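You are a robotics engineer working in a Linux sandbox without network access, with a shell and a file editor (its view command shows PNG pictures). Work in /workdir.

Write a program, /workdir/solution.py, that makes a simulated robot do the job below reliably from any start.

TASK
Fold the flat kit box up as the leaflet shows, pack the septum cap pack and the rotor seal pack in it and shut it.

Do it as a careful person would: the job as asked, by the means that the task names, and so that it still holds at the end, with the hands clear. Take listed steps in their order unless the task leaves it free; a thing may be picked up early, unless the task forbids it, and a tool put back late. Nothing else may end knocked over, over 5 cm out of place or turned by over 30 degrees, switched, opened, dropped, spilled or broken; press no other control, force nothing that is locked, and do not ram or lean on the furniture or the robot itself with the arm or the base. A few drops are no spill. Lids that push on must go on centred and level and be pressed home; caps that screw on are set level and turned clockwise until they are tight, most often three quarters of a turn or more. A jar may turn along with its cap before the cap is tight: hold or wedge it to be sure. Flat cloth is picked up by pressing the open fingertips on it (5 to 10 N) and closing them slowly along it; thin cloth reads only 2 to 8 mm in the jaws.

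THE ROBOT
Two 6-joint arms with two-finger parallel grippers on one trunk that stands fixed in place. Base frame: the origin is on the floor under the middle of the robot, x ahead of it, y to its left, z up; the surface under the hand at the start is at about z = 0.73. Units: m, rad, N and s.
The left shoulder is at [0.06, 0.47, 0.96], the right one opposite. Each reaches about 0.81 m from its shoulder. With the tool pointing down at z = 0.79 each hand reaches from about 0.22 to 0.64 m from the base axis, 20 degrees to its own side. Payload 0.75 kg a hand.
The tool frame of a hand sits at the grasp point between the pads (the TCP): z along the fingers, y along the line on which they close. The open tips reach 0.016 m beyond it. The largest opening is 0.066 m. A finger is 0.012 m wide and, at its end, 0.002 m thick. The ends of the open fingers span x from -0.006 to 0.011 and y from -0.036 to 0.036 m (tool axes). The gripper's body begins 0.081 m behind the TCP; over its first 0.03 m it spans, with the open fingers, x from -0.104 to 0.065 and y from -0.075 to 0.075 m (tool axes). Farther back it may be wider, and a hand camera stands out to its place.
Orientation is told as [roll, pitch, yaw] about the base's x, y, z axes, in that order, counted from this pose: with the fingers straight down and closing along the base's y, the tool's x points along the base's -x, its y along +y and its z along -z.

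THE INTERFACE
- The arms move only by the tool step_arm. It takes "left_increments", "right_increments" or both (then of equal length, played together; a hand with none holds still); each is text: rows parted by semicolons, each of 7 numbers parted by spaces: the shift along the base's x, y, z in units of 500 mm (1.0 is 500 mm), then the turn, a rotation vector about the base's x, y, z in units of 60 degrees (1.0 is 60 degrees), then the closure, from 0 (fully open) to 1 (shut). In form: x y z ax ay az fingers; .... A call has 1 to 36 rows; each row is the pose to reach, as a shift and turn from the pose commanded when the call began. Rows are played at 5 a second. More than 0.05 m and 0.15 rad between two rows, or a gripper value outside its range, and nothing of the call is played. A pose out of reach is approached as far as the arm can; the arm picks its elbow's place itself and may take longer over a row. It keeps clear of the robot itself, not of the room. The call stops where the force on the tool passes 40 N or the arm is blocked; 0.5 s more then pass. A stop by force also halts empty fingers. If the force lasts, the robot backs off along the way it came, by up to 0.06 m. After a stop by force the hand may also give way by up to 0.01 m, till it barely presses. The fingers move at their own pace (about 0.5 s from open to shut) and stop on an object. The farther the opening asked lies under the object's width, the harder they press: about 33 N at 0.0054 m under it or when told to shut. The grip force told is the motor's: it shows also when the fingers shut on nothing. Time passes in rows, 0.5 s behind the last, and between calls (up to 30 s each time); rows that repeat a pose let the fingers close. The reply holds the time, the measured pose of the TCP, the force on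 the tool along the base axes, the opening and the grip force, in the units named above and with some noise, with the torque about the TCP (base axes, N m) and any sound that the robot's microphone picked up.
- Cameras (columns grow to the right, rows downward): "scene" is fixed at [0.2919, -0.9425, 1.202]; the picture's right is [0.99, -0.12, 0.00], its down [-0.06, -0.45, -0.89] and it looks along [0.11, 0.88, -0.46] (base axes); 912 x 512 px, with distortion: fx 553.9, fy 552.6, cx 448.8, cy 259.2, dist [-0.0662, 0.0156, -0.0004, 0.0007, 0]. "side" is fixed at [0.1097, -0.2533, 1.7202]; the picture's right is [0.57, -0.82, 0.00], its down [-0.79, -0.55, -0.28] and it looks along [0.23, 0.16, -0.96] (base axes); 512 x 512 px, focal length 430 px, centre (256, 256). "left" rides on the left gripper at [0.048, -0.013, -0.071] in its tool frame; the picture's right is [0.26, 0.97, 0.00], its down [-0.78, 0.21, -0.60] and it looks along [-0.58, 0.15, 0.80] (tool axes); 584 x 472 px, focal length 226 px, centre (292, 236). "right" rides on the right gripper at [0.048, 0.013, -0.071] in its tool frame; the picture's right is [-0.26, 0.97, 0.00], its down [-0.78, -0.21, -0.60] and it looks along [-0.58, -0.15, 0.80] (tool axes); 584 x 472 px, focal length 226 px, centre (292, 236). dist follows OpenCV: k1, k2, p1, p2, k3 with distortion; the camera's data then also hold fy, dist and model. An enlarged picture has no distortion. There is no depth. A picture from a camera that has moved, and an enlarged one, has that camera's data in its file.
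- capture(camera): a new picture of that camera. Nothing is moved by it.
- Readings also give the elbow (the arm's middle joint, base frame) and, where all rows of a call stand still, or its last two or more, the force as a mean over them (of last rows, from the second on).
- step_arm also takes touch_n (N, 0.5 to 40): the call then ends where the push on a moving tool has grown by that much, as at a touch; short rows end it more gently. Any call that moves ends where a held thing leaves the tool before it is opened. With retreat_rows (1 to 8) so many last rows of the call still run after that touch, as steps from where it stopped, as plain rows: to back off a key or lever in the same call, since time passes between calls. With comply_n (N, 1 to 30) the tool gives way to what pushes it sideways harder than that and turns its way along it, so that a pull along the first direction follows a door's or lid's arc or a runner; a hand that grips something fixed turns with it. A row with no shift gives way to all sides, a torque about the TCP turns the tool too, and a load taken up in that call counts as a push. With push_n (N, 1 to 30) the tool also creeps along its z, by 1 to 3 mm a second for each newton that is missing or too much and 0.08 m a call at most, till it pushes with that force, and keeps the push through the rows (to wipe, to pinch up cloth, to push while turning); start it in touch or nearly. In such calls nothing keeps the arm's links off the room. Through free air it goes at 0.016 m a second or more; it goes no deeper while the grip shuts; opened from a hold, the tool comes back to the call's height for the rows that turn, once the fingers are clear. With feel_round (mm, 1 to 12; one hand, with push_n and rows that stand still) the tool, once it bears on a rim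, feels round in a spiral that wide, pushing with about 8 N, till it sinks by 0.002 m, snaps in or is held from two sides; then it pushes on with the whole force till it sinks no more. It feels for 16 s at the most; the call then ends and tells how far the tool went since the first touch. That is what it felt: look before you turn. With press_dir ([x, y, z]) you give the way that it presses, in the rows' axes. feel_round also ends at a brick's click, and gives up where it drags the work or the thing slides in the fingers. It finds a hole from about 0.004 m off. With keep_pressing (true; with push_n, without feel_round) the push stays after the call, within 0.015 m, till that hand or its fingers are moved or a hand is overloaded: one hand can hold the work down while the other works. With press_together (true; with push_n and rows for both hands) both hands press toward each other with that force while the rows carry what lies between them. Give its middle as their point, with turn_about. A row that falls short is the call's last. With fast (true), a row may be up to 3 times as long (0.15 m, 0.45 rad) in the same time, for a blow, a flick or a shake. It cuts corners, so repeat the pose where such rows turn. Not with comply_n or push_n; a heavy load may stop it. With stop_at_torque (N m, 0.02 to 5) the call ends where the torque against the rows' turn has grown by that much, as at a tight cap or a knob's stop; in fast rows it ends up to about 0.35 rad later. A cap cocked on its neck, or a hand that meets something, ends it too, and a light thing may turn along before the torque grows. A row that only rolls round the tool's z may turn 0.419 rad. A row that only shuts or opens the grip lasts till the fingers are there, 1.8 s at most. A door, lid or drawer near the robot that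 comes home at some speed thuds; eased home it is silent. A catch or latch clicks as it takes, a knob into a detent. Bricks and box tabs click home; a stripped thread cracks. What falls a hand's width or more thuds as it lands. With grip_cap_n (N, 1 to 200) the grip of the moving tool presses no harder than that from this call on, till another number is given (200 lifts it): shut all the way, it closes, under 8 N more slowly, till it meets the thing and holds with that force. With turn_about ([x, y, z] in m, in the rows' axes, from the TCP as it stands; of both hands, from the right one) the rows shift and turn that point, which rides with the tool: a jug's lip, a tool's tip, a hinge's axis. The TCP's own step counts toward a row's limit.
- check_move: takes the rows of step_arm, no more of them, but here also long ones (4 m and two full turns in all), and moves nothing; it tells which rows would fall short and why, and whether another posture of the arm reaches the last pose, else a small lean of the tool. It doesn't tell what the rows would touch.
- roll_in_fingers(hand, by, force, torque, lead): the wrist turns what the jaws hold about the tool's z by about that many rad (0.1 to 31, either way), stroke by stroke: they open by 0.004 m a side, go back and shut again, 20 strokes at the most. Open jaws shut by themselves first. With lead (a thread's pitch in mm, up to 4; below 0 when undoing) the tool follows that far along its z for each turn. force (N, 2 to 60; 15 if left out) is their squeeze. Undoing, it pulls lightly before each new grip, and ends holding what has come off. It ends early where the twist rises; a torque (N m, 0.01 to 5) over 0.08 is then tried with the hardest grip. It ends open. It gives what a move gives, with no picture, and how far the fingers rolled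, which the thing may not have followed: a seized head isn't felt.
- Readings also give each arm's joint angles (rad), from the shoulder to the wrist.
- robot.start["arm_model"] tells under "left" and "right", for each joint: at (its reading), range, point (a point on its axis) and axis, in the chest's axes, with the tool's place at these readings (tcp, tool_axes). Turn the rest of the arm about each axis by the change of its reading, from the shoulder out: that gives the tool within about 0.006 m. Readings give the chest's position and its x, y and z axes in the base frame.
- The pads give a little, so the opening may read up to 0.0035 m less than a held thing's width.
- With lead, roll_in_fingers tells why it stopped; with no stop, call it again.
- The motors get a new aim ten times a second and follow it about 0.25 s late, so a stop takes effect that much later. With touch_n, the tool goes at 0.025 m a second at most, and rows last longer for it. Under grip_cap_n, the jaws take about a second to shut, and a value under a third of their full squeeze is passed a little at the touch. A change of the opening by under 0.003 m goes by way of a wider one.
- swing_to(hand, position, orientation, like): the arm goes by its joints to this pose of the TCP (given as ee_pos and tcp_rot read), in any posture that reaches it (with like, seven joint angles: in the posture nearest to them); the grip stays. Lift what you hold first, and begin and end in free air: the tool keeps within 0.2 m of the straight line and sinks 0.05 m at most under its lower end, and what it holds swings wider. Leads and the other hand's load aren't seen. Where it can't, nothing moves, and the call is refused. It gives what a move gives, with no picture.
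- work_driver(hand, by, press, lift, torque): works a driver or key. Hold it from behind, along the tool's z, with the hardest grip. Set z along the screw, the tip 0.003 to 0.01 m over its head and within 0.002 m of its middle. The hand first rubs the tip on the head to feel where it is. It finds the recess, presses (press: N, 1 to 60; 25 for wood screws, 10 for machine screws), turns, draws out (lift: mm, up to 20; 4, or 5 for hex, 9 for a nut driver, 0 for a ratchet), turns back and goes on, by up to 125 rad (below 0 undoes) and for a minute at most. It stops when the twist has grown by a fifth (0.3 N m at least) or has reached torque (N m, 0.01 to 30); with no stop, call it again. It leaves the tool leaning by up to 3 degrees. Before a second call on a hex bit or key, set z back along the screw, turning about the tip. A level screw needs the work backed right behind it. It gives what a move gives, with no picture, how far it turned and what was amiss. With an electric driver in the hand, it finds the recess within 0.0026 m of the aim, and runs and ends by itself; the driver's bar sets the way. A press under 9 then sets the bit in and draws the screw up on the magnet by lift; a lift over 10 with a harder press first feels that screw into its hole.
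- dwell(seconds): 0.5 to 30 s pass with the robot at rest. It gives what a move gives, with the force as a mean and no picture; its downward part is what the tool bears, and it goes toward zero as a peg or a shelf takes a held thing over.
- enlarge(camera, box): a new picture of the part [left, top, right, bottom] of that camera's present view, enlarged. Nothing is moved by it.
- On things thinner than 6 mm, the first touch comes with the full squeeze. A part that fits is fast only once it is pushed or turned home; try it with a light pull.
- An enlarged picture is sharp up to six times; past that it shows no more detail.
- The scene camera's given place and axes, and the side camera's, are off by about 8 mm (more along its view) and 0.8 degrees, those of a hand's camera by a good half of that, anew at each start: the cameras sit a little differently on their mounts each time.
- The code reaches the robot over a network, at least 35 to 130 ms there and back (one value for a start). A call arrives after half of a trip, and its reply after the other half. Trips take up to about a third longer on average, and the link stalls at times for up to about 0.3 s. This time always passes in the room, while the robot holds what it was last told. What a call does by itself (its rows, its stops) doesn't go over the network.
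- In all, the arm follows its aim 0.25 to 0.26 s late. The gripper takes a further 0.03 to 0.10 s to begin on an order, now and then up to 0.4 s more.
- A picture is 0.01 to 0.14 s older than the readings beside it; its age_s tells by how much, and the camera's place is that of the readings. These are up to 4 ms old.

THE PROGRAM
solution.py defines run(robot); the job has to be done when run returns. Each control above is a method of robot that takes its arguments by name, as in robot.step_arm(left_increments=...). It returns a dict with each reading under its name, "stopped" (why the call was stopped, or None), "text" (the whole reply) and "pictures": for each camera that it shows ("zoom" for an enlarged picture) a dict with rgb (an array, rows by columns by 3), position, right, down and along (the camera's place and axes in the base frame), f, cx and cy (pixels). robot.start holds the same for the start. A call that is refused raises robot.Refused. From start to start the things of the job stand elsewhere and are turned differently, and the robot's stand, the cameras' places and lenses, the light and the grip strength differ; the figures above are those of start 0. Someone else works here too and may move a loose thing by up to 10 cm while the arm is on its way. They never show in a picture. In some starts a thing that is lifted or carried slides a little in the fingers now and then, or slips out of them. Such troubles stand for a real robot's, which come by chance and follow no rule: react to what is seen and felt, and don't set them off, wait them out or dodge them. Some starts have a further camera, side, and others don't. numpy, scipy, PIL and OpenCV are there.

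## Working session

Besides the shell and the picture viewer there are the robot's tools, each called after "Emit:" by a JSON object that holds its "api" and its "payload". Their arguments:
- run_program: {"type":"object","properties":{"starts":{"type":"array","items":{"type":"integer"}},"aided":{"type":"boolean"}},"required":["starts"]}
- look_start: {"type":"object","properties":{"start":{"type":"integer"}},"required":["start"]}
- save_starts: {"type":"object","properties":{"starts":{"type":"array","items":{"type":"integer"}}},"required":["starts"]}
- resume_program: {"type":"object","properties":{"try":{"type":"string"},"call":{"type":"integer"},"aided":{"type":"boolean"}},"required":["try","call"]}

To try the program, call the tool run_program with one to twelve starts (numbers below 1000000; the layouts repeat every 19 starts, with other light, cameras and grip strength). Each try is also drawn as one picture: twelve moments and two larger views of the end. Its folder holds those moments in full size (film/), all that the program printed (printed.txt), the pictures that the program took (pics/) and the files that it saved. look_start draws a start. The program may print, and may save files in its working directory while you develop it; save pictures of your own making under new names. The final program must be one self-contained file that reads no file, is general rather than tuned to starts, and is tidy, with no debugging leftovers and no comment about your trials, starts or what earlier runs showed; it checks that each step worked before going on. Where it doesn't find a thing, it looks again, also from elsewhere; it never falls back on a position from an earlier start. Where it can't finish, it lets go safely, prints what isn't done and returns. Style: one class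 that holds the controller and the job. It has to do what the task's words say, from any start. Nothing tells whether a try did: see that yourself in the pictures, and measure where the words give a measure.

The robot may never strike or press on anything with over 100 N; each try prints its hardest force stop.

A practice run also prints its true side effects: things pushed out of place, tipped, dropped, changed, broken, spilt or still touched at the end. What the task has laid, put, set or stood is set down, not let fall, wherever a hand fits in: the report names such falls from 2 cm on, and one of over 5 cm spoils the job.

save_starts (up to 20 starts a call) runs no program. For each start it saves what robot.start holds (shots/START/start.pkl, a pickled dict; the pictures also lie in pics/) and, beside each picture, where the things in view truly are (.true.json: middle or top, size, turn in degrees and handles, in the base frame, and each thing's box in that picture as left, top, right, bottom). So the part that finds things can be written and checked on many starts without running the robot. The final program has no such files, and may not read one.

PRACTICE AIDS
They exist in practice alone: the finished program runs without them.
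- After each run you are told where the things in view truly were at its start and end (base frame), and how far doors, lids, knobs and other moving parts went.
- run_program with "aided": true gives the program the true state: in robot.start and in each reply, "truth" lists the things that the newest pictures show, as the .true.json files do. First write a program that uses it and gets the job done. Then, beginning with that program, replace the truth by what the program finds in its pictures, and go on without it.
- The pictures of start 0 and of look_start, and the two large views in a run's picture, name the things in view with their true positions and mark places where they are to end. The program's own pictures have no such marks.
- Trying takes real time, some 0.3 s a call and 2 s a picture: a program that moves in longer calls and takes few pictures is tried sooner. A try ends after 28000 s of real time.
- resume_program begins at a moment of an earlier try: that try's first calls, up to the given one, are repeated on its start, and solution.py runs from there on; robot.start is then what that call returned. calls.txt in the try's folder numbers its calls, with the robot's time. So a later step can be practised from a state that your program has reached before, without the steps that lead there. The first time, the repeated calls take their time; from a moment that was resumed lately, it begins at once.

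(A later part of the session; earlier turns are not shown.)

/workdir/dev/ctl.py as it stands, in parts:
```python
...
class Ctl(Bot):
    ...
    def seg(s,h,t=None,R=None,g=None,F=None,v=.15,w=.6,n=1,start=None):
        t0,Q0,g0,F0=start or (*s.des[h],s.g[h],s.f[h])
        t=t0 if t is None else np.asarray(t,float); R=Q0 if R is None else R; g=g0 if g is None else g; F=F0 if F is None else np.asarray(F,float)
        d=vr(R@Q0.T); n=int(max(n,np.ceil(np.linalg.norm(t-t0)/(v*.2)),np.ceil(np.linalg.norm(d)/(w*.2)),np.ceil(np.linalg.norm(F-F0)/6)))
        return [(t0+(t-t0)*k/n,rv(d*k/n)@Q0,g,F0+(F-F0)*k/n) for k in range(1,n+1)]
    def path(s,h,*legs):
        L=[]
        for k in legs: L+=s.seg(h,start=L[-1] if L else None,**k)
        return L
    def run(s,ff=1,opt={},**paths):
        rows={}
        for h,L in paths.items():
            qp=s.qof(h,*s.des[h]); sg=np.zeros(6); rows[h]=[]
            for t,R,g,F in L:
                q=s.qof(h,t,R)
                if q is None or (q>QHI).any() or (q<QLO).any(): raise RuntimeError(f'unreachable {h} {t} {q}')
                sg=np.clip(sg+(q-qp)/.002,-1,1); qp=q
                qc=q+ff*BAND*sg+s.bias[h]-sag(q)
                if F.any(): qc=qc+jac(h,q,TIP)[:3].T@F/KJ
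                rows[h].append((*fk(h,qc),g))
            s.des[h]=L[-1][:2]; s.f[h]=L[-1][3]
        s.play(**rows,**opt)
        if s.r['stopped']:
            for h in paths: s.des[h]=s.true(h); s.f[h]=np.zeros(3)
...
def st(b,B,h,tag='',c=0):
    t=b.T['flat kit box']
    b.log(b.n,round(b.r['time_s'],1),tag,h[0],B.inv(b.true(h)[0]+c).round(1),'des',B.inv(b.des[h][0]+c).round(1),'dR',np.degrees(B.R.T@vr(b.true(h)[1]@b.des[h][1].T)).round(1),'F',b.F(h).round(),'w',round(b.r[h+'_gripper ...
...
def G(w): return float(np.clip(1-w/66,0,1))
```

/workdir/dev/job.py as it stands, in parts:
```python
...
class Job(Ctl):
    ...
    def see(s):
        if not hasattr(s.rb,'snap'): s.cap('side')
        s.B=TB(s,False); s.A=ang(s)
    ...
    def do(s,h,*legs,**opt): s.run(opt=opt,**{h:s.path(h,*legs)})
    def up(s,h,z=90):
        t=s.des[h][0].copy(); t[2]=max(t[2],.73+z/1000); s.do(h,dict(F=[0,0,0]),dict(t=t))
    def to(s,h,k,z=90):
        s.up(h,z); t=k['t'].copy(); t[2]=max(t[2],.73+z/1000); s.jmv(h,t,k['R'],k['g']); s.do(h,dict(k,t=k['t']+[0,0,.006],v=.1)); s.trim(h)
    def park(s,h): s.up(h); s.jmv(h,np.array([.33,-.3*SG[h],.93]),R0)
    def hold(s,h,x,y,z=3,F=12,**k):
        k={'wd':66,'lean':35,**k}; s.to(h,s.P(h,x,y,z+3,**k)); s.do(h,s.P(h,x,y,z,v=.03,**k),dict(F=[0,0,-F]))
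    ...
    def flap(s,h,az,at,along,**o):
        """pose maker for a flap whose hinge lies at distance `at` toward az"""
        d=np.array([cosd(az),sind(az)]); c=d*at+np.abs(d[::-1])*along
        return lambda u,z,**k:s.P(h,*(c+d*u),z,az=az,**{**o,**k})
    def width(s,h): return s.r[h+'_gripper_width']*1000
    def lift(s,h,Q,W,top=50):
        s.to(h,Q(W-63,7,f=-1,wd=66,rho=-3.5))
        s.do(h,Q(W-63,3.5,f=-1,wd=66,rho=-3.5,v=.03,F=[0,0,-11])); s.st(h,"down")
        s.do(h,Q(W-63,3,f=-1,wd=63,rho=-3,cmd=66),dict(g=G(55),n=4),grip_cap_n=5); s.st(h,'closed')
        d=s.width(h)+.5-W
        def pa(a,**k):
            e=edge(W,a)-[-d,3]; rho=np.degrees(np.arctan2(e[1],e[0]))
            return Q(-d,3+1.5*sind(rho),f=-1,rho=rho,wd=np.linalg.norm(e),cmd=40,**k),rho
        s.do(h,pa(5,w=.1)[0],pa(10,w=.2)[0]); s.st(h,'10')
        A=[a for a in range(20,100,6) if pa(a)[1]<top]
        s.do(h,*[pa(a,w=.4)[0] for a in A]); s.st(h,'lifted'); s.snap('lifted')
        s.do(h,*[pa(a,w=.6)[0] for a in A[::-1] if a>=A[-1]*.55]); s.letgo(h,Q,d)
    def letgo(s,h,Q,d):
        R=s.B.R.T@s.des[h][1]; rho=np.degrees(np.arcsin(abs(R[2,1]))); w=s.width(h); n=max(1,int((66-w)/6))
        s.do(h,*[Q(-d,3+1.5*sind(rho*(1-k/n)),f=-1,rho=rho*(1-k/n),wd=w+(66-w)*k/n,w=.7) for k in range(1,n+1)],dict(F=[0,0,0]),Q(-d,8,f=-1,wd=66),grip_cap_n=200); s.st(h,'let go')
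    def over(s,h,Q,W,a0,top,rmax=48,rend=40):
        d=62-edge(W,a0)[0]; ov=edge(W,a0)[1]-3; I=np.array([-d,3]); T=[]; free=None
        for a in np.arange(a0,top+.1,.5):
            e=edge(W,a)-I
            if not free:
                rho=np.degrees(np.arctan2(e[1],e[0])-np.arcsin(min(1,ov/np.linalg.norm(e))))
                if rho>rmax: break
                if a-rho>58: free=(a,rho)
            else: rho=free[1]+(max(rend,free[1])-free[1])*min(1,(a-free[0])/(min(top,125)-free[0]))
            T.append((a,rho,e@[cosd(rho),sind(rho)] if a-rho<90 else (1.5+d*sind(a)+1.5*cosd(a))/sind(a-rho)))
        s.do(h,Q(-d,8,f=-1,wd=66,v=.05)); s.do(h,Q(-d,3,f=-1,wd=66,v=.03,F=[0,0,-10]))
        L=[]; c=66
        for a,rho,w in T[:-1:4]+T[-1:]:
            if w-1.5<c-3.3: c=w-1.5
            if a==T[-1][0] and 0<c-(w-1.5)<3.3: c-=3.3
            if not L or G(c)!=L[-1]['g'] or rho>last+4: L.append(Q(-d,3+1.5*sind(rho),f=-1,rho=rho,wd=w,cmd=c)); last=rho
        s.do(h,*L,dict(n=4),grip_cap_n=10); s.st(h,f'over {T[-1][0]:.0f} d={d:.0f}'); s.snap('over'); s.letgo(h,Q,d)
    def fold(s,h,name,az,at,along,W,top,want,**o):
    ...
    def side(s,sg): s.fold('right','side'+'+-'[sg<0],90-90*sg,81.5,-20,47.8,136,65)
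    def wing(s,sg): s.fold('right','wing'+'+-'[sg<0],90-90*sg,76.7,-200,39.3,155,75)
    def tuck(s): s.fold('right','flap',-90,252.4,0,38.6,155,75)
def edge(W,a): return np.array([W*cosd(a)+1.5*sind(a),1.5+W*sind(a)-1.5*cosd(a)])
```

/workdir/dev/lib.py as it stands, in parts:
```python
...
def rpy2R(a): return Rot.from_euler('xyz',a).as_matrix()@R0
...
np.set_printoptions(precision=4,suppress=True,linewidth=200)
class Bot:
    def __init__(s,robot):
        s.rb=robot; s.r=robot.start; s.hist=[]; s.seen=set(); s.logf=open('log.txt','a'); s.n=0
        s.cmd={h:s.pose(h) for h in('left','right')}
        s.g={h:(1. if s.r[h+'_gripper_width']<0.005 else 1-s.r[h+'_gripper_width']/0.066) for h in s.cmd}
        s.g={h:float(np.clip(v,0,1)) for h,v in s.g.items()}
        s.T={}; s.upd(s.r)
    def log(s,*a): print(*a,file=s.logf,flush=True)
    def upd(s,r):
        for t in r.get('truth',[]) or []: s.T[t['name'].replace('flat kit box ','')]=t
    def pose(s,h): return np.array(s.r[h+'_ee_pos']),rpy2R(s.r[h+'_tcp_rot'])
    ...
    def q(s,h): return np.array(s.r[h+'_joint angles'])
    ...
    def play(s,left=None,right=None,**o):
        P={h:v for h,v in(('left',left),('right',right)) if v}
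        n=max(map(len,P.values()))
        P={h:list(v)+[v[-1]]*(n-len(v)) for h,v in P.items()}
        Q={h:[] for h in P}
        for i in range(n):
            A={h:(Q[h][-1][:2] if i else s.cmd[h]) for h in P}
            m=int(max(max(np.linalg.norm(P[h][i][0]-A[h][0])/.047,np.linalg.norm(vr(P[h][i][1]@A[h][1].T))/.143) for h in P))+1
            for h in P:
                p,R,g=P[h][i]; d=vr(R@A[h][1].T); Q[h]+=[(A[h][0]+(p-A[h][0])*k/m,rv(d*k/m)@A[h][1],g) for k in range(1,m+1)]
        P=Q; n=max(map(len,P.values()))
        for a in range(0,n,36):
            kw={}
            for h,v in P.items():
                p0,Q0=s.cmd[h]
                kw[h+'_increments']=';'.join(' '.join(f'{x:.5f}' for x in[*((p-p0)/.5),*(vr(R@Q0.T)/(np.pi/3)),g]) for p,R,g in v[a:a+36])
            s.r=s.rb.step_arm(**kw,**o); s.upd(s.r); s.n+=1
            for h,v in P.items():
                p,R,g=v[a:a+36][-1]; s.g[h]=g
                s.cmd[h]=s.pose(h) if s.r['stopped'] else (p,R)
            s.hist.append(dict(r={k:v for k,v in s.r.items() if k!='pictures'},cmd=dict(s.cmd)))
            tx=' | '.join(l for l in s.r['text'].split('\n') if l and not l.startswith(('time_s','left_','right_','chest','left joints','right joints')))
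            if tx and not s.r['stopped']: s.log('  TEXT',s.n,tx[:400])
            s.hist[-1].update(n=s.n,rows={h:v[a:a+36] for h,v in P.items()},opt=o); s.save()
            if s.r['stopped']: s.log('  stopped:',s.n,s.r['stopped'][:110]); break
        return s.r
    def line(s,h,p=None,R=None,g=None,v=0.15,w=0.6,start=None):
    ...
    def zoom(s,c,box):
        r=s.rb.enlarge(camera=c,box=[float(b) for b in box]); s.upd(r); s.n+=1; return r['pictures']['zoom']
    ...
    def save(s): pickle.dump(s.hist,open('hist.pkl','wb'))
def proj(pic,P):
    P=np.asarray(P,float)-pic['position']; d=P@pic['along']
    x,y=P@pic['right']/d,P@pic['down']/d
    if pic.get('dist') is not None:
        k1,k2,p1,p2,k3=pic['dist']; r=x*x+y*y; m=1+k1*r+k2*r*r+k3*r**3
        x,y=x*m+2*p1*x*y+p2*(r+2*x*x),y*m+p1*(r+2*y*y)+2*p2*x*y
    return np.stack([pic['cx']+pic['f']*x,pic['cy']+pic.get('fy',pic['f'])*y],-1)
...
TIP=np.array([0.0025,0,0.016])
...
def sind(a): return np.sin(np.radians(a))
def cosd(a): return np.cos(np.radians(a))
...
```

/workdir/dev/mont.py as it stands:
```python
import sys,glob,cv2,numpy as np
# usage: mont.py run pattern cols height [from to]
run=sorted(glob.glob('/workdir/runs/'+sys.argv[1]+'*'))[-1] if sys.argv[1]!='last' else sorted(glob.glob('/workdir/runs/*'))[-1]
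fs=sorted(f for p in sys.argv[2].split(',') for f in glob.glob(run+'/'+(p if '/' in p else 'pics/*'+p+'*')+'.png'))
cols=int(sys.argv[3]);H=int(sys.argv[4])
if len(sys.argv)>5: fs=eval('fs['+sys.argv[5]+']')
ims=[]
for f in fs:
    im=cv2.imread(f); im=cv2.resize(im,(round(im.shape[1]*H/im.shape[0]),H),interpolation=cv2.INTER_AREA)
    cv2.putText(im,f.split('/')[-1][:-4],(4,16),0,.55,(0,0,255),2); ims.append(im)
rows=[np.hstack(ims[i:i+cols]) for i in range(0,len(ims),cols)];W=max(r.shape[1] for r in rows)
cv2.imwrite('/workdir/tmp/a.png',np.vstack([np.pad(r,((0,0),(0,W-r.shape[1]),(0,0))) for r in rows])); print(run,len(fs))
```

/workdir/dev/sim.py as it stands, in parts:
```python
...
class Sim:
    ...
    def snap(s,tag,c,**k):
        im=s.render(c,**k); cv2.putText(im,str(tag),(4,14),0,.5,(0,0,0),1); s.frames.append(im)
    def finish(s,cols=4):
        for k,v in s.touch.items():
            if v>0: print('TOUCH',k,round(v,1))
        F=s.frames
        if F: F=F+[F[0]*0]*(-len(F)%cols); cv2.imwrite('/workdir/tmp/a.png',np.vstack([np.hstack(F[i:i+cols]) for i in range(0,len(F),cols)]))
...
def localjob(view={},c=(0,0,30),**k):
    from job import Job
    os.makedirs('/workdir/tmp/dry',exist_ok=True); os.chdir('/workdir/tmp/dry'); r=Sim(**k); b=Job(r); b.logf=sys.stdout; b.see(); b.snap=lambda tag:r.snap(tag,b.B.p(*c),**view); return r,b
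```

```bash
cd /workdir; cut -c1-220 runs/027_start4/log.txt
```

```text
41 73.8 down r [  85.5 -200.2    0.1] des [  85.9 -200.     1.5] dR [-0.1 -0.1  0. ] F [-8. -3. 21.] w 64.2 0  [0. 0. 1.] 0
42 80.2 closed r [  85.8 -199.5    0.3] des [  84.5 -200.     1.4] dR [-0.  -0.7 -0.1] F [8. 3. 8.] w 60.2 7  [-0. -1.  2.] 0
43 81.8 10 r [  74.1 -200.4    2.8] des [  79.5 -200.     5. ] dR [ 0.2  0.9 -0.7] F [15.  5. 12.] w 58.5 7 wing+=8 [-9. -1.  2.] 0
44 84.0 30 r [  61.2 -201.1    7.6] des [  73.4 -200.    11.9] dR [-0.1  2.1 -1. ] F [ 1.  1. 17.] w 40.0 0 wing+=6 [-12.  -1.   2.] 0
  TEXT 45 right hand out of reach, approached as far as the arm can: row 5 (row 5: the arm can't take that pose from this posture; short by 0.004 m and 0.035 rad)
45 85.6 60 r [  56.9 -200.6   12.6] des [  60.5 -200.    19.8] dR [ 1.2  7.  -1.2] F [5. 3. 4.] w 38.7 0 wing+=6 [-12.  -1.   2.] 0
51 95.5 down r [102.  -45.8   0.4] des [ 99.2 -40.    1.5] dR [-0.  -0.6 -0.1] F [11.  8. 12.] w 65.6 0 wing+=6 [0. 0. 2.] 0
52 101.0 closed r [ 94.7 -47.6   0.3] des [ 97.8 -40.    1.4] dR [-0.1 -0.3 -0.1] F [15. 11.  6.] w 58.8 8 wing+=6 [-4. -1.  1.] 0
53 102.6 10 r [ 75.1 -45.3   3.6] des [ 93.4 -40.    5.8] dR [ 1.1  2.6 -0.3] F [14. 10.  7.] w 56.2 5 side+=6 wing+=6 [-25.   0.   1.] 0
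54 104.4 30 r [ 51.2 -43.8   8.8] des [ 86.8 -40.   14.1] dR [3.  5.5 0.7] F [9. 7. 4.] w 42.2 0 wing+=6 [-41.   2.   1.] 0
55 107.8 60 r [ 16.1 -38.6  13.5] des [ 72.3 -40.   23.7] dR [ 4.1 15.6  3.9] F [12. 10. 21.] w 37.9 0 wing+=6 [-70.   7.   1.] 0
  stopped: 56 stopped in row 2 (right hand): the force on the tool passed its limit at 45 N (the readings are from after the
  TEXT 57 stops so far: 1, the hardest at 45 N
  TEXT 58 stops so far: 1, the hardest at 45 N
  TEXT 59 stops so far: 1, the hardest at 45 N
  TEXT 60 stops so far: 1, the hardest at 45 N
  stopped: 61 stopped in row 2 (right hand): the force on the tool passed its limit at 40 N (the readings are from after the
61 117.2 down r [  -5.1 -263.1    1.7] des [  -5.1 -263.1    1.7] dR [0. 0. 0.] F [1. 0. 4.] w 66.1 0 side+=1 wing+=6 [0. 0. 1.] 0
  stopped: 62 stopped in row 2 (right hand): the force on the tool passed its limit at 48 N (the readings are from after the
62 118.4 closed r [  -5.2 -264.4    1.8] des [  -5.2 -264.4    1.8] dR [0. 0. 0.] F [-2.  0.  2.] w 63.0 0 side+=1 wing+=6 [0. 0. 1.] 0
  stopped: 63 stopped in row 3 (right hand): the force on the tool passed its limit at 51 N (the readings are from after the
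63 119.4 10 r [  -4.2 -266.9    1.8] des [  -4.2 -266.9    1.8] dR [0. 0. 0.] F [0. 0. 4.] w 57.0 0 side+=1 wing+=6 [0. 0. 1.] 0
  TEXT 64 stops so far: 4, the hardest at 51 N
64 121.4 30 r [  -0.7 -246.7    6.5] des [   0.  -247.    11.7] dR [ 3.7  1.2 -2. ] F [ -2. -12.  26.] w 37.5 0 flap=1 side+=1 wing+=6 [ 2. 13.  2.] 0
  TEXT 65 stops so far: 4, the hardest at 51 N
65 123.1 60 r [  -3.6 -235.7   12. ] des [  -0.  -234.2   19.4] dR [ 4.5  2.7 -3.2] F [  4. -15.  31.] w 36.1 0 flap=1 side+=1 wing+=6 [ 2. 21.  2.] 0
  stopped: 66 stopped in row 1 (right hand): the force on the tool passed its limit at 58 N (the readings are from after the
  TEXT 67 stops so far: 5, the hardest at 58 N
  TEXT 68 stops so far: 5, the hardest at 58 N
  TEXT 69 right hand out of reach, approached as far as the arm can: row 19 (row 19: the arm would meet the robot's body; short by 0.003 m and 0.052 rad) | stops so far: 5, the hardest at 58 N
  TEXT 70 right hand out of reach, approached as far as the arm can: row 1 (row 1: the arm would meet the robot's body; short by 0.022 m and 0.017 rad) | stops so far: 5, the hardest at 58 N
  TEXT 71 right hand out of reach, approached as far as the arm can: row 1 (row 1: the arm would meet the robot's body; short by 0.021 m and 0.122 rad) | stops so far: 5, the hardest at 58 N
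71 132.0 down r [ -71.  -212.3   83.1] des [ -85.9 -200.     1.5] dR [ -4.3   4.1 -20.1] F [ 5.  6. -3.] w 66.1 0 flap=1 side+=1 wing+=6 [0. 0. 2.] 0
  TEXT 72 stops so far: 5, the hardest at 58 N
72 134.7 closed r [ -68.9 -215.7   82.6] des [ -84.5 -200.     1.4] dR [ -5.    3.1 -20.1] F [-2. -2. -2.] w 55.1 0 flap=1 side+=1 wing+=6 [0. 0. 2.] 0
  TEXT 73 stops so far: 5, the hardest at 58 N
73 136.3 10 r [ -42.3 -229.5   76. ] des [ -82. -200.    5.] dR [-10.9  -4.1 -19.7] F [-6. -6.  0.] w 40.8 0 flap=1 side+=1 wing+=6 [0. 0. 2.] 0
  TEXT 74 stops so far: 5, the hardest at 58 N
74 138.1 30 r [ -33.5 -239.2   59. ] des [ -75.9 -200.    11.9] dR [-19.6  -7.5 -16.7] F [-7. -5.  1.] w 40.8 0 flap=1 side+=1 wing+=6 [0. 0. 2.] 0
  TEXT 75 stops so far: 5, the hardest at 58 N
75 140.5 60 r [ -32.6 -240.9   32.6] des [ -63.  -200.    19.9] dR [-27.   -8.6  -9.5] F [-7. -5.  3.] w 40.8 0 flap=1 side+=1 wing+=6 [0. 0. 2.] 0
  TEXT 76 stops so far: 5, the hardest at 58 N
  TEXT 77 stops so far: 5, the hardest at 58 N
  TEXT 78 stops so far: 5, the hardest at 58 N
  TEXT 79 stops so far: 5, the hardest at 58 N
  TEXT 80 right hand out of reach, approached as far as the arm can: row 1 (row 1: the arm would meet the robot's body; short by 0.013 m and 0.017 rad) | stops so far: 5, the hardest at 58 N
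  TEXT 81 right hand out of reach, approached as far as the arm can: row 1 (row 1: the arm would meet the robot's body; short by 0.025 m and 0.105 rad) | stops so far: 5, the hardest at 58 N
81 148.8 down r [-65.9 -34.4 105. ] des [-99.2 -20.    1.5] dR [ -5.    2.3 -18.7] F [2. 4. 3.] w 66.1 0 flap=1 side+=1 wing+=6 [0. 0. 2.] 0
  TEXT 82 right hand out of reach, approached as far as the arm can: row 1 (row 1: the arm would meet the robot's body; short by 0.005 m and 0.017 rad) | stops so far: 5, the hardest at 58 N
82 149.6 closed r [-66.3 -34.2 105. ] des [-97.8 -20.    1.4] dR [ -5.    1.9 -18.8] F [2. 6. 3.] w 66.1 0 flap=1 side+=1 wing+=6 [0. 0. 2.] 0
  TEXT 83 right hand out of reach, approached as far as the arm can: row 1 (row 1: the arm would meet the robot's body; short by 0.012 m and 0.017 rad) | stops so far: 5, the hardest at 58 N
83 150.9 10 r [-64.3 -35.  105. ] des [-89.8 -20.    5.8] dR [ -6.2  -5.8 -18.6] F [0. 2. 1.] w 48.8 0 flap=1 side+=1 wing+=6 [0. 0. 2.] 0
  TEXT 84 right hand out of reach, approached as far as the arm can: row 1 (row 1: the arm would meet the robot's body; short by 0.01 m and 0.035 rad) | stops so far: 5, the hardest at 58 N
84 151.7 30 r [-64.6 -34.8 105. ] des [-83.2 -20.   14. ] dR [ -8.5 -20.  -17.7] F [-2. -4.  1.] w 39.7 0 flap=1 side+=1 wing+=6 [0. 0. 2.] 0
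  TEXT 85 right hand out of reach, approached as far as the arm can: row 1 (row 1: the arm would meet the robot's body; short by 0.006 m and 0.035 rad) | stops so far: 5, the hardest at 58 N
85 152.4 60 r [-64.6 -34.8 105. ] des [-68.7 -20.   23.6] dR [-12.  -42.4 -16. ] F [-1. -5.  0.] w 39.7 0 flap=1 side+=1 wing+=6 [0. 0. 2.] 0
  TEXT 86 stops so far: 5, the hardest at 58 N
  TEXT 87 stops so far: 5, the hardest at 58 N
  TEXT 88 stops so far: 5, the hardest at 58 N
  TEXT 89 stops so far: 5, the hardest at 58 N
  TEXT 90 stops so far: 5, the hardest at 58 N
  TEXT 91 right hand out of reach, approached as far as the arm can: row 3 (row 3: the arm would meet the robot's body; short by 0.013 m and 0.035 rad) | stops so far: 5, the hardest at 58 N
91 161.0 hold r [-55.8 -72.4 113.2] des [  0. -50.   3.] dR [  8.3 -15.6  -6.6] F [ 2.  9. -1.] w 65.7 0 flap=1 side+=1 wing+=6 [0. 0. 2.] 0
  TEXT 92 stops so far: 5, the hardest at 58 N
92 162.1 -5 r [-56.1 -75.1 114.1] des [  0. -50.   3.] dR [  6.8 -17.1  -7. ] F [-1. -6. -1.] w 65.8 0 flap=1 side+=1 wing+=6 [0. 0. 2.] 0
-168.0 [0.37, 0.07, 0.04]
  TEXT 93 stops so far: 5, the hardest at 58 N
93 163.3 -10 r [-55.2 -75.6 115.2] des [  0. -50.   3.] dR [  4.5 -18.5  -6.7] F [-1. -9.  1.] w 65.8 0 flap=1 side+=1 wing+=6 [0. 0. 2.] 0
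-168.0 [0.32, 0.07, 0.03]
  TEXT 94 right hand out of reach, approached as far as the arm can: row 5 (row 5: the arm would meet the robot's body; short by 0.001 m and 0.07 rad) | stops so far: 5, the hardest at 58 N
94 164.8 -20 r [-56.3 -76.4 115. ] des [  0. -50.   3.] dR [  1.3 -20.2  -2. ] F [-2. -9.  2.] w 65.7 0 flap=1 side+=1 wing+=6 [0. 0. 2.] 0
-168.0 [0.31, 0.18, 0.05]
  TEXT 95 stops so far: 5, the hardest at 58 N
95 166.2 x r [-62.1 -77.8 122.7] des [-19.6 -45.9   3. ] dR [  0.  -20.7  -1.3] F [ 1. -2. -7.] w 65.8 0 flap=1 side+=1 wing+=6 [0. 0. 2.] 0
  TEXT 96 stops so far: 5, the hardest at 58 N
96 167.7 y r [-66.1 -88.6 150.5] des [-25.7 -75.3   3. ] dR [  0.4 -21.2  -0.4] F [ 1.  9. -5.] w 65.8 0 flap=1 side+=1 wing+=6 [0. 0. 2.] 0
-168.0 [0.3, -0.09, 0.15]
  TEXT 97 stops so far: 5, the hardest at 58 N
```

```bash
cd /workdir/dev; cat > id1.py <<'E'
from ctl import *
H=pickle.load(open('/workdir/runs/025_start4/hist.pkl','rb')); h='right'; qp=None
for e in H[-68:-50]+H[-34:-16]:
    r=e['r']; q=q6(r[h+'_joint angles']); qc=ik(h,*e['cmd'][h]); p,R=fk(h,q); pm=np.array(r[h+'_ee_pos']); Rm=rpy2R(r[h+'_tcp_rot'])
    print(e['n'],len(e['rows'].get(h,[])),'q5 %.2f'%q[4],'dq',((qc-qp)*1000).round().astype(int) if qp is not None else '','err',((q-qc)*1000).round().astype(int),((pm-e['cmd'][h][0])*1000).round(1),np.degrees(vr(Rm@e['cmd'][h][1].T)).round(1)); qp=qc
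E
python id1.py
```

```text
118 4 q5 0.86 dq  err [ 4 12 -6  6 -3 -5] [-0.2  2.4 -3.3] [0.3 0.2 0.2]
119 0 q5 0.86 dq [0 0 0 0 0 0] err [ 4 12 -5  4 -3 -4] [-0.8  1.7 -4. ] [0.  0.2 0.3]
120 0 q5 0.86 dq [0 0 0 0 0 0] err [ 4 12 -3  4 -3 -4] [-1.5  1.2 -5. ] [-0.   0.4  0.3]
121 16 q5 0.72 dq [  80  -40  -40  150 -150 -150] err [  1  40   9 -10   9   7] [ -7.1  -7.9 -24.5] [-2.5  2.2 -0. ]
122 0 q5 0.72 dq [0 0 0 0 0 0] err [  1  38   9 -10   9   7] [ -6.6  -7.5 -23.5] [-2.4  2.1 -0. ]
123 0 q5 0.72 dq [0 0 0 0 0 0] err [ 1 36  6 -1  7  1] [ -6.4  -5.6 -21.4] [-1.9  2.1 -0. ]
124 1 q5 0.72 dq [-3  2  2 -6  6  6] err [ 4 34  5  0  1  1] [ -6.1  -3.  -19.4] [-1.5  1.7  0.2]
125 1 q5 0.72 dq [-3  2  2 -6  6  6] err [ 3 32  8  2 -7 -4] [ -5.5  -2.8 -18.7] [-1.2  1.4  0.2]
126 1 q5 0.74 dq [ -8   4   4 -15  15  15] err [ 1 28  4  5  3 -5] [ -5.1  -2.8 -15.8] [-1.1  1.6  0.2]
127 1 q5 0.72 dq [ 14  -7  -7  27 -27 -27] err [  1  35   9 -10   7   8] [ -5.9  -7.2 -21.4] [-2.2  2.  -0.1]
128 4 q5 0.56 dq [  80  -40  -40  150 -150  150] err [ 4 40 12 -5  0 -2] [ -6.1  -4.6 -27.4] [-2.4  1.9  0.4]
129 0 q5 0.56 dq [0 0 0 0 0 0] err [ 4 38 12 -1 -2 -2] [ -5.8  -3.9 -25.7] [-2.   1.7  0.2]
130 16 q5 0.71 dq [ -80   40   40 -150  150 -150] err [ 1  9  0  6 -3  1] [-1.1  0.3 -3.8] [ 0.   0.5 -0.3]
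131 0 q5 0.71 dq [0 0 0 0 0 0] err [ 1  9  0  6 -2  1] [-1.2 -0.1 -4.3] [-0.   0.5 -0.3]
132 1 q5 0.71 dq [ 3 -2 -2  6 -6  6] err [-2 11  2 -2  4 -1] [-1.7 -3.3 -6.4] [-0.8  0.7  0.1]
133 1 q5 0.70 dq [ 3 -2 -2  6 -6  6] err [-3 12  3 -3  3  0] [-1.8 -3.7 -8. ] [-0.9  0.7 -0. ]
134 1 q5 0.69 dq [  8  -4  -4  15 -15  15] err [ -4  16   7   1   8 -12] [ -3.2  -5.9 -11.9] [-1.3  1.3  0.3]
135 1 q5 0.70 dq [-14   7   7 -27  27 -27] err [ 2  9  0  2 -7  3] [-1.6  0.9 -4.6] [-0.   0.3 -0.1]
153 4 q5 0.39 dq [-602 -392  754  214 -330 -678] err [ 2  8 -7  2  9 -6] [-1.   1.7 -1.6] [0.1 0.6 0.5]
154 0 q5 0.39 dq [0 0 0 0 0 0] err [ 2  8 -3 -2  4 -1] [-1.1  0.9 -2.4] [0.  0.5 0.1]
155 0 q5 0.38 dq [0 0 0 0 0 0] err [ 2  8 -1 -2  2 -1] [-1.9  0.6 -2.9] [-0.1  0.6  0.2]
156 16 q5 0.53 dq [  80  -40  -40  150  150 -150] err [ -1  18  14 -10  -5   7] [ -7.6  -3.1 -10.4] [-0.7  1.6 -0.1]
157 0 q5 0.53 dq [0 0 0 0 0 0] err [  1  18  12 -10  -3   7] [ -7.3  -2.6 -10. ] [-0.6  1.6 -0.1]
158 0 q5 0.53 dq [0 0 0 0 0 0] err [  1  16  11 -10  -3   7] [-6.3 -2.2 -9. ] [-0.6  1.4 -0.1]
159 1 q5 0.53 dq [-3  2  2 -6 -6  6] err [ 4 14 10 -2  3  1] [-6.7  0.  -7.8] [-0.3  1.5  0.2]
160 1 q5 0.53 dq [-3  2  2 -6 -6  6] err [ -2  12   8   2   9 -10] [-6.5 -0.9 -6.7] [-0.2  1.5  0.5]
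161 1 q5 0.51 dq [ -8   4   4 -15 -15  15] err [ 1  8  4  5  8 -9] [-4.3  0.6 -4.1] [0.  1.  0.4]
162 1 q5 0.53 dq [ 14  -7  -7  27  27 -27] err [  2  16   9 -10  -5   9] [-5.5 -1.7 -8.3] [-0.5  1.2 -0.2]
163 4 q5 0.67 dq [ 80  40 -40 150 150 150] err [ -1  10  11  -1 -10 -10] [-3.6 -2.7 -5.6] [-0.5  0.4  0.3]
164 0 q5 0.67 dq [0 0 0 0 0 0] err [-1 10  9 -1 -8 -6] [-3.4 -2.3 -5.3] [-0.4  0.5  0.1]
165 16 q5 0.54 dq [ -80  -40   40 -150 -150 -150] err [  6  23  -9 -12   9  14] [-2.2  1.3 -6.8] [-0.4  1.4  0.1]
166 0 q5 0.54 dq [0 0 0 0 0 0] err [ 6 23 -9 -8  7 11] [-2.1  1.2 -6.7] [-0.3  1.3  0.1]
167 1 q5 0.54 dq [ 3  2 -2  6  6  6] err [  3  21  -7 -14   0  10] [-0.9 -0.7 -6.5] [-0.5  1.   0.1]
168 1 q5 0.54 dq [ 3  2 -2  6  6  6] err [ 0 19 -3 -5 -6  2] [-0.  -1.3 -6.1] [-0.4  0.6 -0.1]
169 1 q5 0.56 dq [ 8  4 -4 15 15 15] err [ -1  15   1 -11  -2  -2] [-2.  -2.2 -5.9] [-0.5  0.7  0.3]
170 1 q5 0.53 dq [-14  -7   7 -27 -27 -27] err [ 4 23 -5  4  2 -1] [-1.7  1.6 -6.7] [-0.1  1.1  0.1]
```

```bash
cd /workdir/dev; python - <<'E'
s=open('lib.py').read()
s=s.replace("'left joints','right joints'))","'left joints','right joints','stops so far'))")
s=s.replace("; s.save()\n","; s.save()\n            if s.strict and (tx or s.r['stopped']): s.log('ABORT',s.n,s.r['stopped']); raise Abort\n",1)
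s=s.replace("class Bot:\n","class Abort(Exception): pass\nclass Bot:\n    strict=True\n")
open('lib.py','w').write(s)
s=open('ctl.py').read()
s=s.replace("sg=np.clip(sg+","\n                if q[4]<.3: s.log('near singular',h,q)\n                sg=np.clip(sg+").replace("                \n","")
open('ctl.py','w').write(s)
E
cat > ../solution.py <<'E'
import sys; sys.path.insert(0,'/workdir/dev')
from job import *
def run(robot):
    s=Job(robot,('012_start4',37)); s.see(); h='right'
    def tipzoom(D):
        p,R=s.pose(h); pic=dict(position=np.array([.048,.013,-.071]),right=np.array([-.26,.97,0]),down=np.array([-.78,-.21,-.6]),along=np.array([-.58,-.15,.8]),f=226,cx=292,cy=236)
        u=proj(pic,TIP+[0,.029*np.sign(R[:,1]@D),-.002]); s.zoom(h,[u[0]-36,u[1]-36,u[0]+36,u[1]+36])
    for az,at,al,W,cap in((0,81.5,-40,47.8,8),(180,81.5,-20,47.8,8)):
        s.see(); Q=s.flap(h,az,at,al); D=s.B.d(cosd(az),sind(az),0)
        s.to(h,Q(W-63,7,f=-1,wd=66,rho=-3.5))
        s.do(h,Q(W-63,3.5,f=-1,wd=66,rho=-3.5,v=.03,F=[0,0,-9]),grip_cap_n=200); s.st(h,"down")
        s.do(h,Q(W-63,3,f=-1,wd=63,rho=-3,cmd=66),dict(g=G(55),n=4),grip_cap_n=cap); s.st(h,'closed'); tipzoom(D)
        d=s.width(h)+.5-W
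        def pa(a,**k):
            e=edge(W,a)-[-d,3]; rho=np.degrees(np.arctan2(e[1],e[0]))
            return Q(-d,3+1.5*sind(rho),f=-1,rho=rho,wd=np.linalg.norm(e),cmd=40,**k)
        for a in(6,14,22,30,40):
            s.do(h,pa(a,w=.2)); s.st(h,a); tipzoom(D)
        s.do(h,dict(F=[0,0,0],g=0,n=3),grip_cap_n=200); s.up(h)
E
cd ..; python dev/dry.py 4 012_start4 37; grep -c singular tmp/dry/log.txt
```

```text
dry ok: calls 39 time 38
0
```

Emit:
{"api": "resume_program", "payload": {"try": "012_start4", "call": 37, "aided": true}}

```text
start 4: the program ran to its end; ended at 106 s after 36 calls; force stops 0; side effects: none; picture: runs/028_start4/film.png
truly, at the start (base frame, m): flat kit box middle [0.373, -0.091, 0.731], turned -164.0 degrees; septum cap pack middle [0.349, 0.176, 0.742], turned -64.0 degrees; flat kit box inside top [0.374, -0.093, 0.733], turned -164.0 degrees; rotor seal pack middle [0.469, 0.15, 0.741], turned 113.0 degrees; flat kit box right side middle [0.272, -0.121, 0.731], turned to -0.0 degrees (shut 90.0, open 0.0); flat kit box front wall middle [0.346, 0.001, 0.731], turned to -0.0 degrees (shut 90.0, open 0.0); flat kit box back wall middle [0.4, -0.183, 0.731], turned to -0.0 degrees (shut 90.0, open 0.0); flat kit box right front ear middle [0.245, -0.027, 0.731], turned to -0.0 degrees (shut 90.0, open 0.0); flat kit box right back ear middle [0.298, -0.212, 0.731], turned to 0.0 degrees (shut 90.0, open 0.0); flat kit box wall top middle [0.339, 0.027, 0.731], turned to -0.0 degrees (shut 90.0, open 0.0); flat kit box left side middle [0.475, -0.062, 0.731], turned to -0.0 degrees (shut 90.0, open 0.0); flat kit box inner wall middle [0.331, 0.053, 0.731], turned to 0.0 degrees (shut 90.0, open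 0.0); flat kit box left front ear middle [0.447, 0.032, 0.731], turned to -0.0 degrees (shut 90.0, open 0.0); flat kit box left back ear middle [0.501, -0.153, 0.731], turned to 0.0 degrees (shut 90.0, open 0.0); flat kit box lid middle [0.425, -0.27, 0.731], turned to 0.0 degrees (shut 90.0, open 0.0); flat kit box right lid wing middle [0.335, -0.3, 0.731], turned to 0.0 degrees (shut 90.0, open 0.0)
truly, at the end (base frame, m): flat kit box middle [0.374, -0.089, 0.731], turned -165.0 degrees; septum cap pack middle [0.349, 0.176, 0.742], turned -64.0 degrees; flat kit box inside top [0.374, -0.091, 0.733], turned -165.0 degrees; rotor seal pack middle [0.469, 0.15, 0.741], turned 113.0 degrees; flat kit box right side middle [0.272, -0.117, 0.733], turned to 4.2 degrees (shut 90.0, open 0.0); flat kit box right back ear middle [0.297, -0.209, 0.733], turned to 0.2 degrees (shut 90.0, open 0.0); flat kit box right front ear middle [0.247, -0.023, 0.733], turned to 0.2 degrees (shut 90.0, open 0.0); flat kit box back wall middle [0.399, -0.181, 0.732], turned to 0.0 degrees (shut 90.0, open 0.0); flat kit box front wall middle [0.349, 0.003, 0.732], turned to 0.4 degrees (shut 90.0, open 0.0); flat kit box right lid wing middle [0.332, -0.297, 0.732], turned to 0.0 degrees (shut 90.0, open 0.0); flat kit box wall top middle [0.342, 0.03, 0.732], turned to -0.0 degrees (shut 90.0, open 0.0); flat kit box lid middle [0.423, -0.269, 0.732], turned to -0.1 degrees (shut 90.0, open 0.0); flat kit box inner wall middle [0.335, 0.056, 0.732], turned to -0.0 degrees (shut 90.0, open 0.0); flat kit box left side middle [0.476, -0.061, 0.735], turned to 9.4 degrees (shut 90.0, open 0.0); flat kit box left back ear middle [0.501, -0.153, 0.735], turned to 0.0 degrees (shut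 90.0, open 0.0); flat kit box left front ear middle [0.45, 0.033, 0.735], turned to -0.1 degrees (shut 90.0, open 0.0)
truly, parts that move: flat kit box right side turns from 90 (shut) to 0 (open) degrees: -0 at the start, -0 to 20.2 on the way, 4.2 at the end; flat kit box front wall turns from 90 (shut) to 0 (open) degrees: -0 at the start, -0 to 0.4 on the way, 0.4 at the end; flat kit box back wall turns from 90 (shut) to 0 (open) degrees: -0 at the start, -0 to 0.2 on the way, 0 at the end; flat kit box right front ear turns from 90 (shut) to 0 (open) degrees: -0 at the start, -0 to 0.2 on the way, 0.2 at the end; flat kit box right back ear turns from 90 (shut) to 0 (open) degrees: 0 at the start, 0 to 0.2 on the way, 0.2 at the end; flat kit box wall top turns from 90 (shut) to 0 (open) degrees: -0 at the start, -0 to -0 on the way, -0 at the end; flat kit box left side turns from 90 (shut) to 0 (open) degrees: -0 at the start, -0 to 29.4 on the way, 9.4 at the end; flat kit box inner wall turns from 90 (shut) to 0 (open) degrees: 0 at the start, 0 to 0 on the way, -0 at the end
```

```bash
cd /workdir; cut -c1-200 runs/028_start4/log.txt; python dev/mont.py last zoom 6 300
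```

```text
41 73.1 down r [ 99.7 -40.2   1. ] des [ 99.2 -40.    1.5] dR [-0.1 -0.2 -0.1] F [-4. -2. 19.] w 64.1 0  [0. 0. 1.] 0
42 79.5 closed r [ 98.4 -40.1   0.2] des [ 97.8 -40.    1.4] dR [ 0.2 -0.6 -0.1] F [12. 10.  9.] w 59.6 6  [-0. -1.  1.] 0
44 80.7 6 r [ 98.5 -39.6   3.5] des [ 99.2 -40.    4.1] dR [ 0.  -0.  -0.1] F [12. 10. 11.] w 59.4 5 side+=6 [-0. -1.  1.] 0
46 82.4 14 r [ 98.  -40.3   6.9] des [ 98.7 -40.    7.5] dR [ 0.6 -0.  -0.2] F [13. 11.  9.] w 59.0 8 side+=14 [-0. -1.  1.] 0
48 83.6 22 r [ 96.7 -41.    9.7] des [ 97.8 -40.   10.9] dR [ 0.6  0.6 -0.3] F [11. 10.  9.] w 58.2 6 side+=21 [-1. -1.  1.] 0
50 85.3 30 r [ 94.1 -41.1  13.1] des [ 96.4 -40.   14.1] dR [ 0.8  0.3 -0.6] F [11. 10.  9.] w 57.2 6 side+=29 [-1. -1.  1.] 0
52 87.2 40 r [ 85.9 -41.1  12.4] des [ 94.1 -40.   17.8] dR [ 0.8  1.4 -1.4] F [1. 2. 9.] w 39.0 0 side+=9 [-0. -1.  1.] 0
59 95.2 down r [-103.6  -24.     1.1] des [-99.2 -20.    1.5] dR [-0.6  0.8  0.8] F [-10. -16.  26.] w 66.0 0 side+=9 [0. 0. 1.] 0
60 97.1 closed r [-98.8 -22.    1.5] des [-97.8 -20.    1.4] dR [-0.3  0.8 -0.6] F [ -7. -11.  20.] w 57.6 6 side+=9 [2. 1. 1.] 0
62 98.3 6 r [-98.3 -22.    3.4] des [-100.2  -20.     4.1] dR [-0.2 -0.  -0.7] F [ -6. -10.  16.] w 57.7 6 side+=9 side-=5 [2. 1. 1.] 0
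64 99.5 14 r [-98.5 -21.7   6.5] des [-99.7 -20.    7.5] dR [-0.5 -0.1 -0.6] F [-8. -9. 14.] w 57.1 6 side+=9 side-=13 [2. 1. 1.] 0
66 101.2 22 r [-96.7 -22.   10.2] des [-98.8 -20.   10.9] dR [-0.6 -0.5 -0.1] F [ -8. -10.  13.] w 56.5 7 side+=9 side-=20 [2. 1. 1.] 0
68 102.4 30 r [-92.1 -22.6  10.1] des [-97.4 -20.   14.1] dR [-0.4 -1.1  1.2] F [-5. -6.  8.] w 40.7 0 side+=9 side-=4 [-1.  1.  1.] 0
70 103.8 40 r [-91.3 -23.   12.3] des [-95.1 -20.   17.8] dR [-0.8 -1.6  1.7] F [-8. -7.  7.] w 40.0 0 side+=9 side-=4 [-2.  1.  1.] 0
/workdir/runs/028_start4 12
```

View /workdir/tmp/a.png

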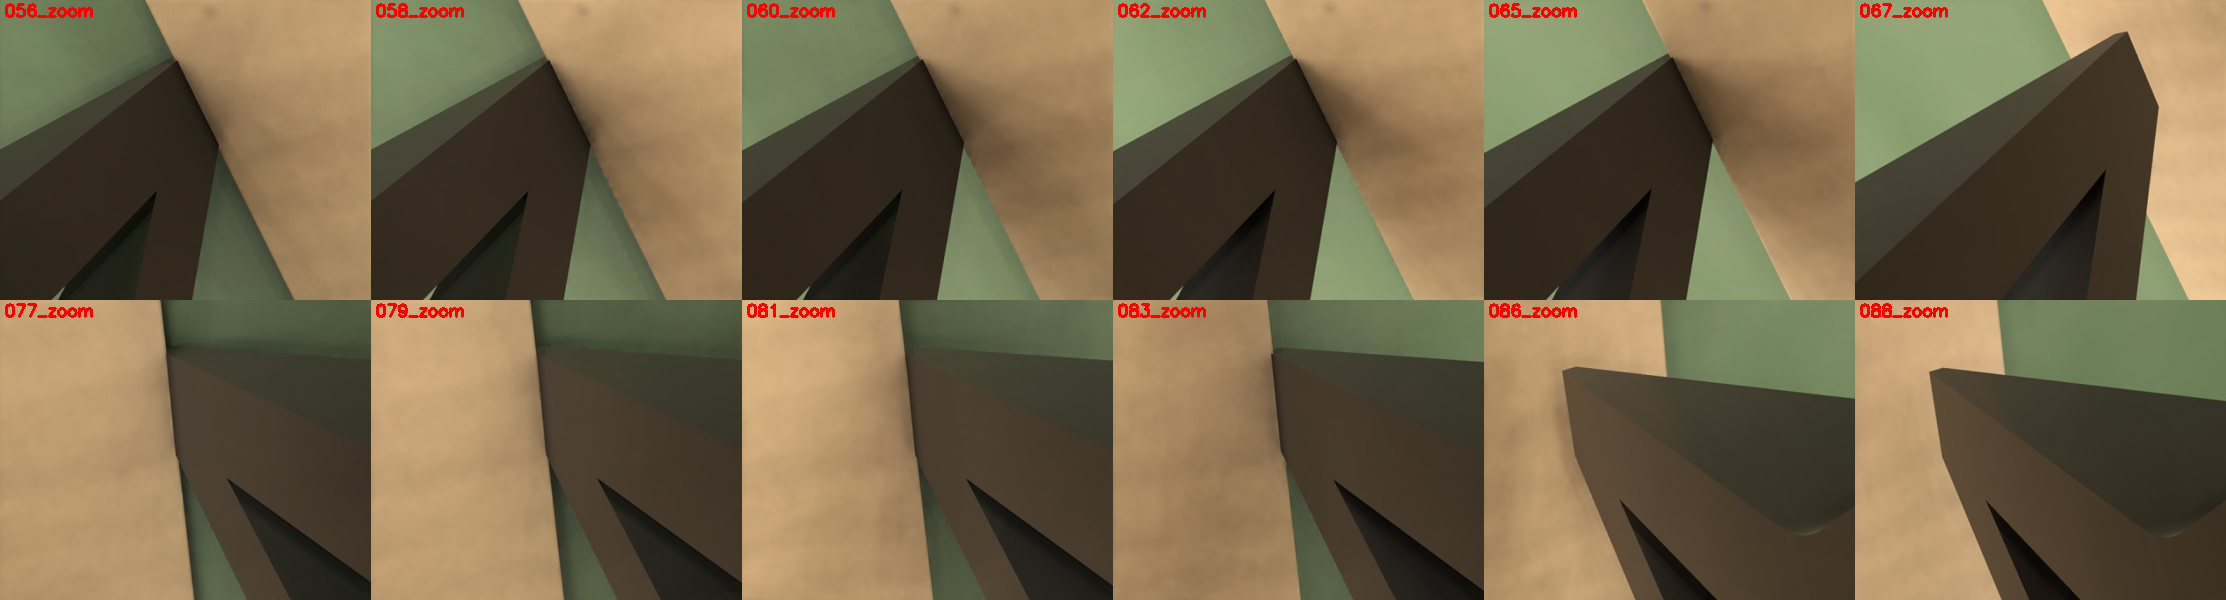

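```bash
cd /workdir/dev; python - <<'E'
s=open('job.py').read()
a=s.index("    def lift("); b=s.index("    def letgo(")
s=s[:a]+'''    def lift(s,h,Q,W,top=44):
        s.to(h,Q(W-63,7,f=-1,wd=66,rho=-3.5))
        s.do(h,Q(W-63,3.5,f=-1,wd=66,rho=-3.5,v=.03,F=[0,0,-10]),Q(W-63,3,f=-1,wd=63,rho=-3,cmd=59.5),Q(W-61,3,f=-1,wd=61,rho=-3,cmd=56),dict(n=2)); s.st(h,'closed')
        w=s.width(h); d=w+.5-W; c=56; L=[]
        def pa(a,cmd,**k):
            e=edge(W,a)-[-d,3]; rho=np.degrees(np.arctan2(e[1],e[0]))
            return Q(-d,3+1.5*sind(rho),f=-1,rho=rho,wd=np.linalg.norm(e),cmd=cmd,**k),rho,np.linalg.norm(e)-.5
        for a in[3,6,10,*range(15,100,5)]:
            _,rho,w=pa(a,c)
            if rho>top: break
            if w-c<1.8: c-=3.3
            L.append(pa(a,c)[0])
        s.do(h,*L); s.st(h,'lifted'); s.snap('lifted'); s.letgo(h,Q,d)
    def place(s,pose,at={'left':(0,95),'right':(0,-170)}):
        for h in at: s.hold(h,*at[h],lean=25,wd=20,F=0)
        s.run(**{h:s.seg(h,F=[0,0,-9]) for h in at}); D={h:s.des[h] for h in at}; L={h:[] for h in at}
        n=int(max(np.linalg.norm(pose[:2]-s.B.pose[:2])/.012,abs(pose[2]-s.B.pose[2])/.04))+1
        for k in[*range(1,n+1),n,n]:
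            x=s.B.pose+(pose-s.B.pose)*k/n; E=Z(x[2]-s.B.pose[2])
            for h in at: L[h].append((np.array([*x[:2],.73])+E@(D[h][0]-s.B.o),E@D[h][1],s.g[h],s.f[h]))
        s.run(**L); s.run(**{h:s.path(h,dict(F=[0,0,0]),dict(t=s.des[h][0]+[0,0,.08])) for h in at}); s.see(); s.log('placed',s.B.pose)
'''+s[b:]
s=s.replace(",grip_cap_n=200","").replace(",grip_cap_n=10","")
open('job.py','w').write(s)
E
cat > t1.py <<'E'
from sim import *
r,b=localjob(dict(az=80,el=20,half=.22),pose=(.373,-.091,.28))
b.place(np.array([.385,-.07,-.1])); b.park('left')
b.side(1); b.side(-1); b.wing(1);b.wing(-1); b.tuck()
r.finish()
E
python t1.py | grep -v "let go" | sed 's/ des.*F/ F/' | cut -c1-150
```

```text
placed [ 0.3837 -0.0771  0.0492]
17 37.3 closed r [101.4 -21.5   1.5] F [2. 1. 9.] w 57.3 4  [1. 0. 2.] 0
18 40.2 lifted r [ 93.1 -21.7  21.1] F [2. 1. 8.] w 50.0 2 side+=51 [-0. -0.  2.] 0
22 48.0 over 83 d=17 r [ 82.3 -21.1  21.6] F [ 1.  0. 10.] w 47.3 3 side+=77 [-5. -1.  2.] 0
26 57.0 over 136 d=23 r [ 64.3 -23.5   8.7] F [-0. -1. 11.] w 15.0 1 side+=119 [-15.  -3.   2.] 0
30 65.8 over 136 d=39 r [ 56.4 -21.2  12.6] F [3. 1. 8.] w 24.4 3 side+=132 fear+=-5 bear+=-5 [-1. -0.  2.] 0
36 76.0 closed r [-102.   -22.     1.5] F [-2. -2. 11.] w 57.2 4 side+=72 [-1.  0.  2.] 0
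37 78.9 lifted r [-94.6 -21.5  21.3] F [-2. -1. 11.] w 50.1 2 side+=72 side-=52 [-1.  0.  2.] 0
41 86.9 over 84 d=17 r [-85.7 -21.3  22. ] F [-2. -1. 11.] w 48.0 3 side+=72 side-=74 [2. 0. 2.] 0
45 95.9 over 136 d=23 r [-69.9 -21.1   8. ] F [-2. -1. 10.] w 12.6 1 side+=72 side-=130 fear-=-3 bear-=-3 [1. 0. 2.] 0
51 106.3 closed r [  87.9 -200.6    1.5] F [ 2.  0. 10.] w 57.2 4 side+=72 side-=70 [ 0. -0.  2.] 0
near singular right [ 0.5617  0.5112  2.0521 -0.8174  0.2904 -0.2889]
near singular right [ 0.5803  0.5039  2.0968 -1.1521  0.2705  0.0581]
near singular right [ 0.5999  0.5013  2.1391 -1.5011  0.2854  0.4214]
52 109.6 lifted r [  76.3 -201.8   19.3] F [ 1.  0. 10.] w 45.6 1 side+=72 wing+=56 side-=70 [-2. -0.  2.] 0
near singular right [ 0.5827  0.5035  2.1022 -1.1898  0.2702  0.0978]
near singular right [ 0.5863  0.4869  2.1169 -1.0052  0.2789 -0.0636]
near singular right [ 0.6002  0.4837  2.1456 -1.2323  0.2762  0.1736]
56 118.2 over 106 d=25 r [  63.8 -200.8   17.1] F [ 1.  0. 10.] w 35.3 0 side+=72 wing+=107 side-=70 [-0. -0.  2.] 0
near singular right [ 0.6074  0.4835  2.1598 -1.3261  0.2786  0.2738]
near singular right [ 0.5784  0.4907  2.0995 -0.8614  0.2878 -0.2119]
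near singular right [ 0.605   0.4658  2.1602 -0.9749  0.2788 -0.065 ]
near singular right [ 0.637   0.4625  2.2175 -1.4334  0.2882  0.4181]
60 127.6 over 155 d=39 r [  44.1 -200.5    8.8] F [-0. -0. 11.] w 15.2 1 side+=72 wing+=158 side-=70 [-0. -0.  2.] 0
near singular right [ 0.6202  0.4648  2.1883 -1.1131  0.2716  0.088 ]
66 138.0 closed r [ -88.5 -201.6    1.5] F [-3. -1. 12.] w 57.4 4 side+=72 wing+=87 side-=70 [-0.  0.  2.] 0
67 141.3 lifted r [ -80.  -201.2   19.7] F [-2. -1. 10.] w 46.4 1 side+=72 wing+=87 side-=70 wing-=61 [-0.  0.  2.] 0
71 150.7 over 155 d=26 r [ -54.4 -200.8    6.8] F [-0.  0.  8.] w 9.2 0 side+=72 wing+=87 side-=70 wing-=126 [8. 5. 2.] 0
75 160.9 over 155 d=45 r [ -41.5 -200.9    9.7] F [-1. -0. 10.] w 17.8 0 side+=72 wing+=87 side-=70 wing-=156 [0. 0. 2.] 0
81 172.9 closed r [  -2.1 -264.4    1.5] F [-1. -2. 12.] w 56.7 2 side+=72 wing+=87 side-=70 wing-=86 [ 0. -2.  2.] 0
82 176.2 lifted r [  -1.4 -256.3   19.3] F [-1. -2. 11.] w 45.8 1 flap=60 side+=72 wing+=87 side-=70 wing-=86 [ 0. -1.  2.] 0
86 185.6 over 155 d=26 r [  -1.9 -239.3    8. ] F [-0. -4.  9.] w 10.9 4 flap=132 side+=72 wing+=87 side-=70 wing-=86 [0. 1. 2.] 0
90 195.4 over 155 d=48 r [  -1.6 -214.1   10.4] F [-0. -1. 10.] w 20.2 0 flap=155 side+=72 wing+=87 side-=70 wing-=86 [0. 0. 2.] 0
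```

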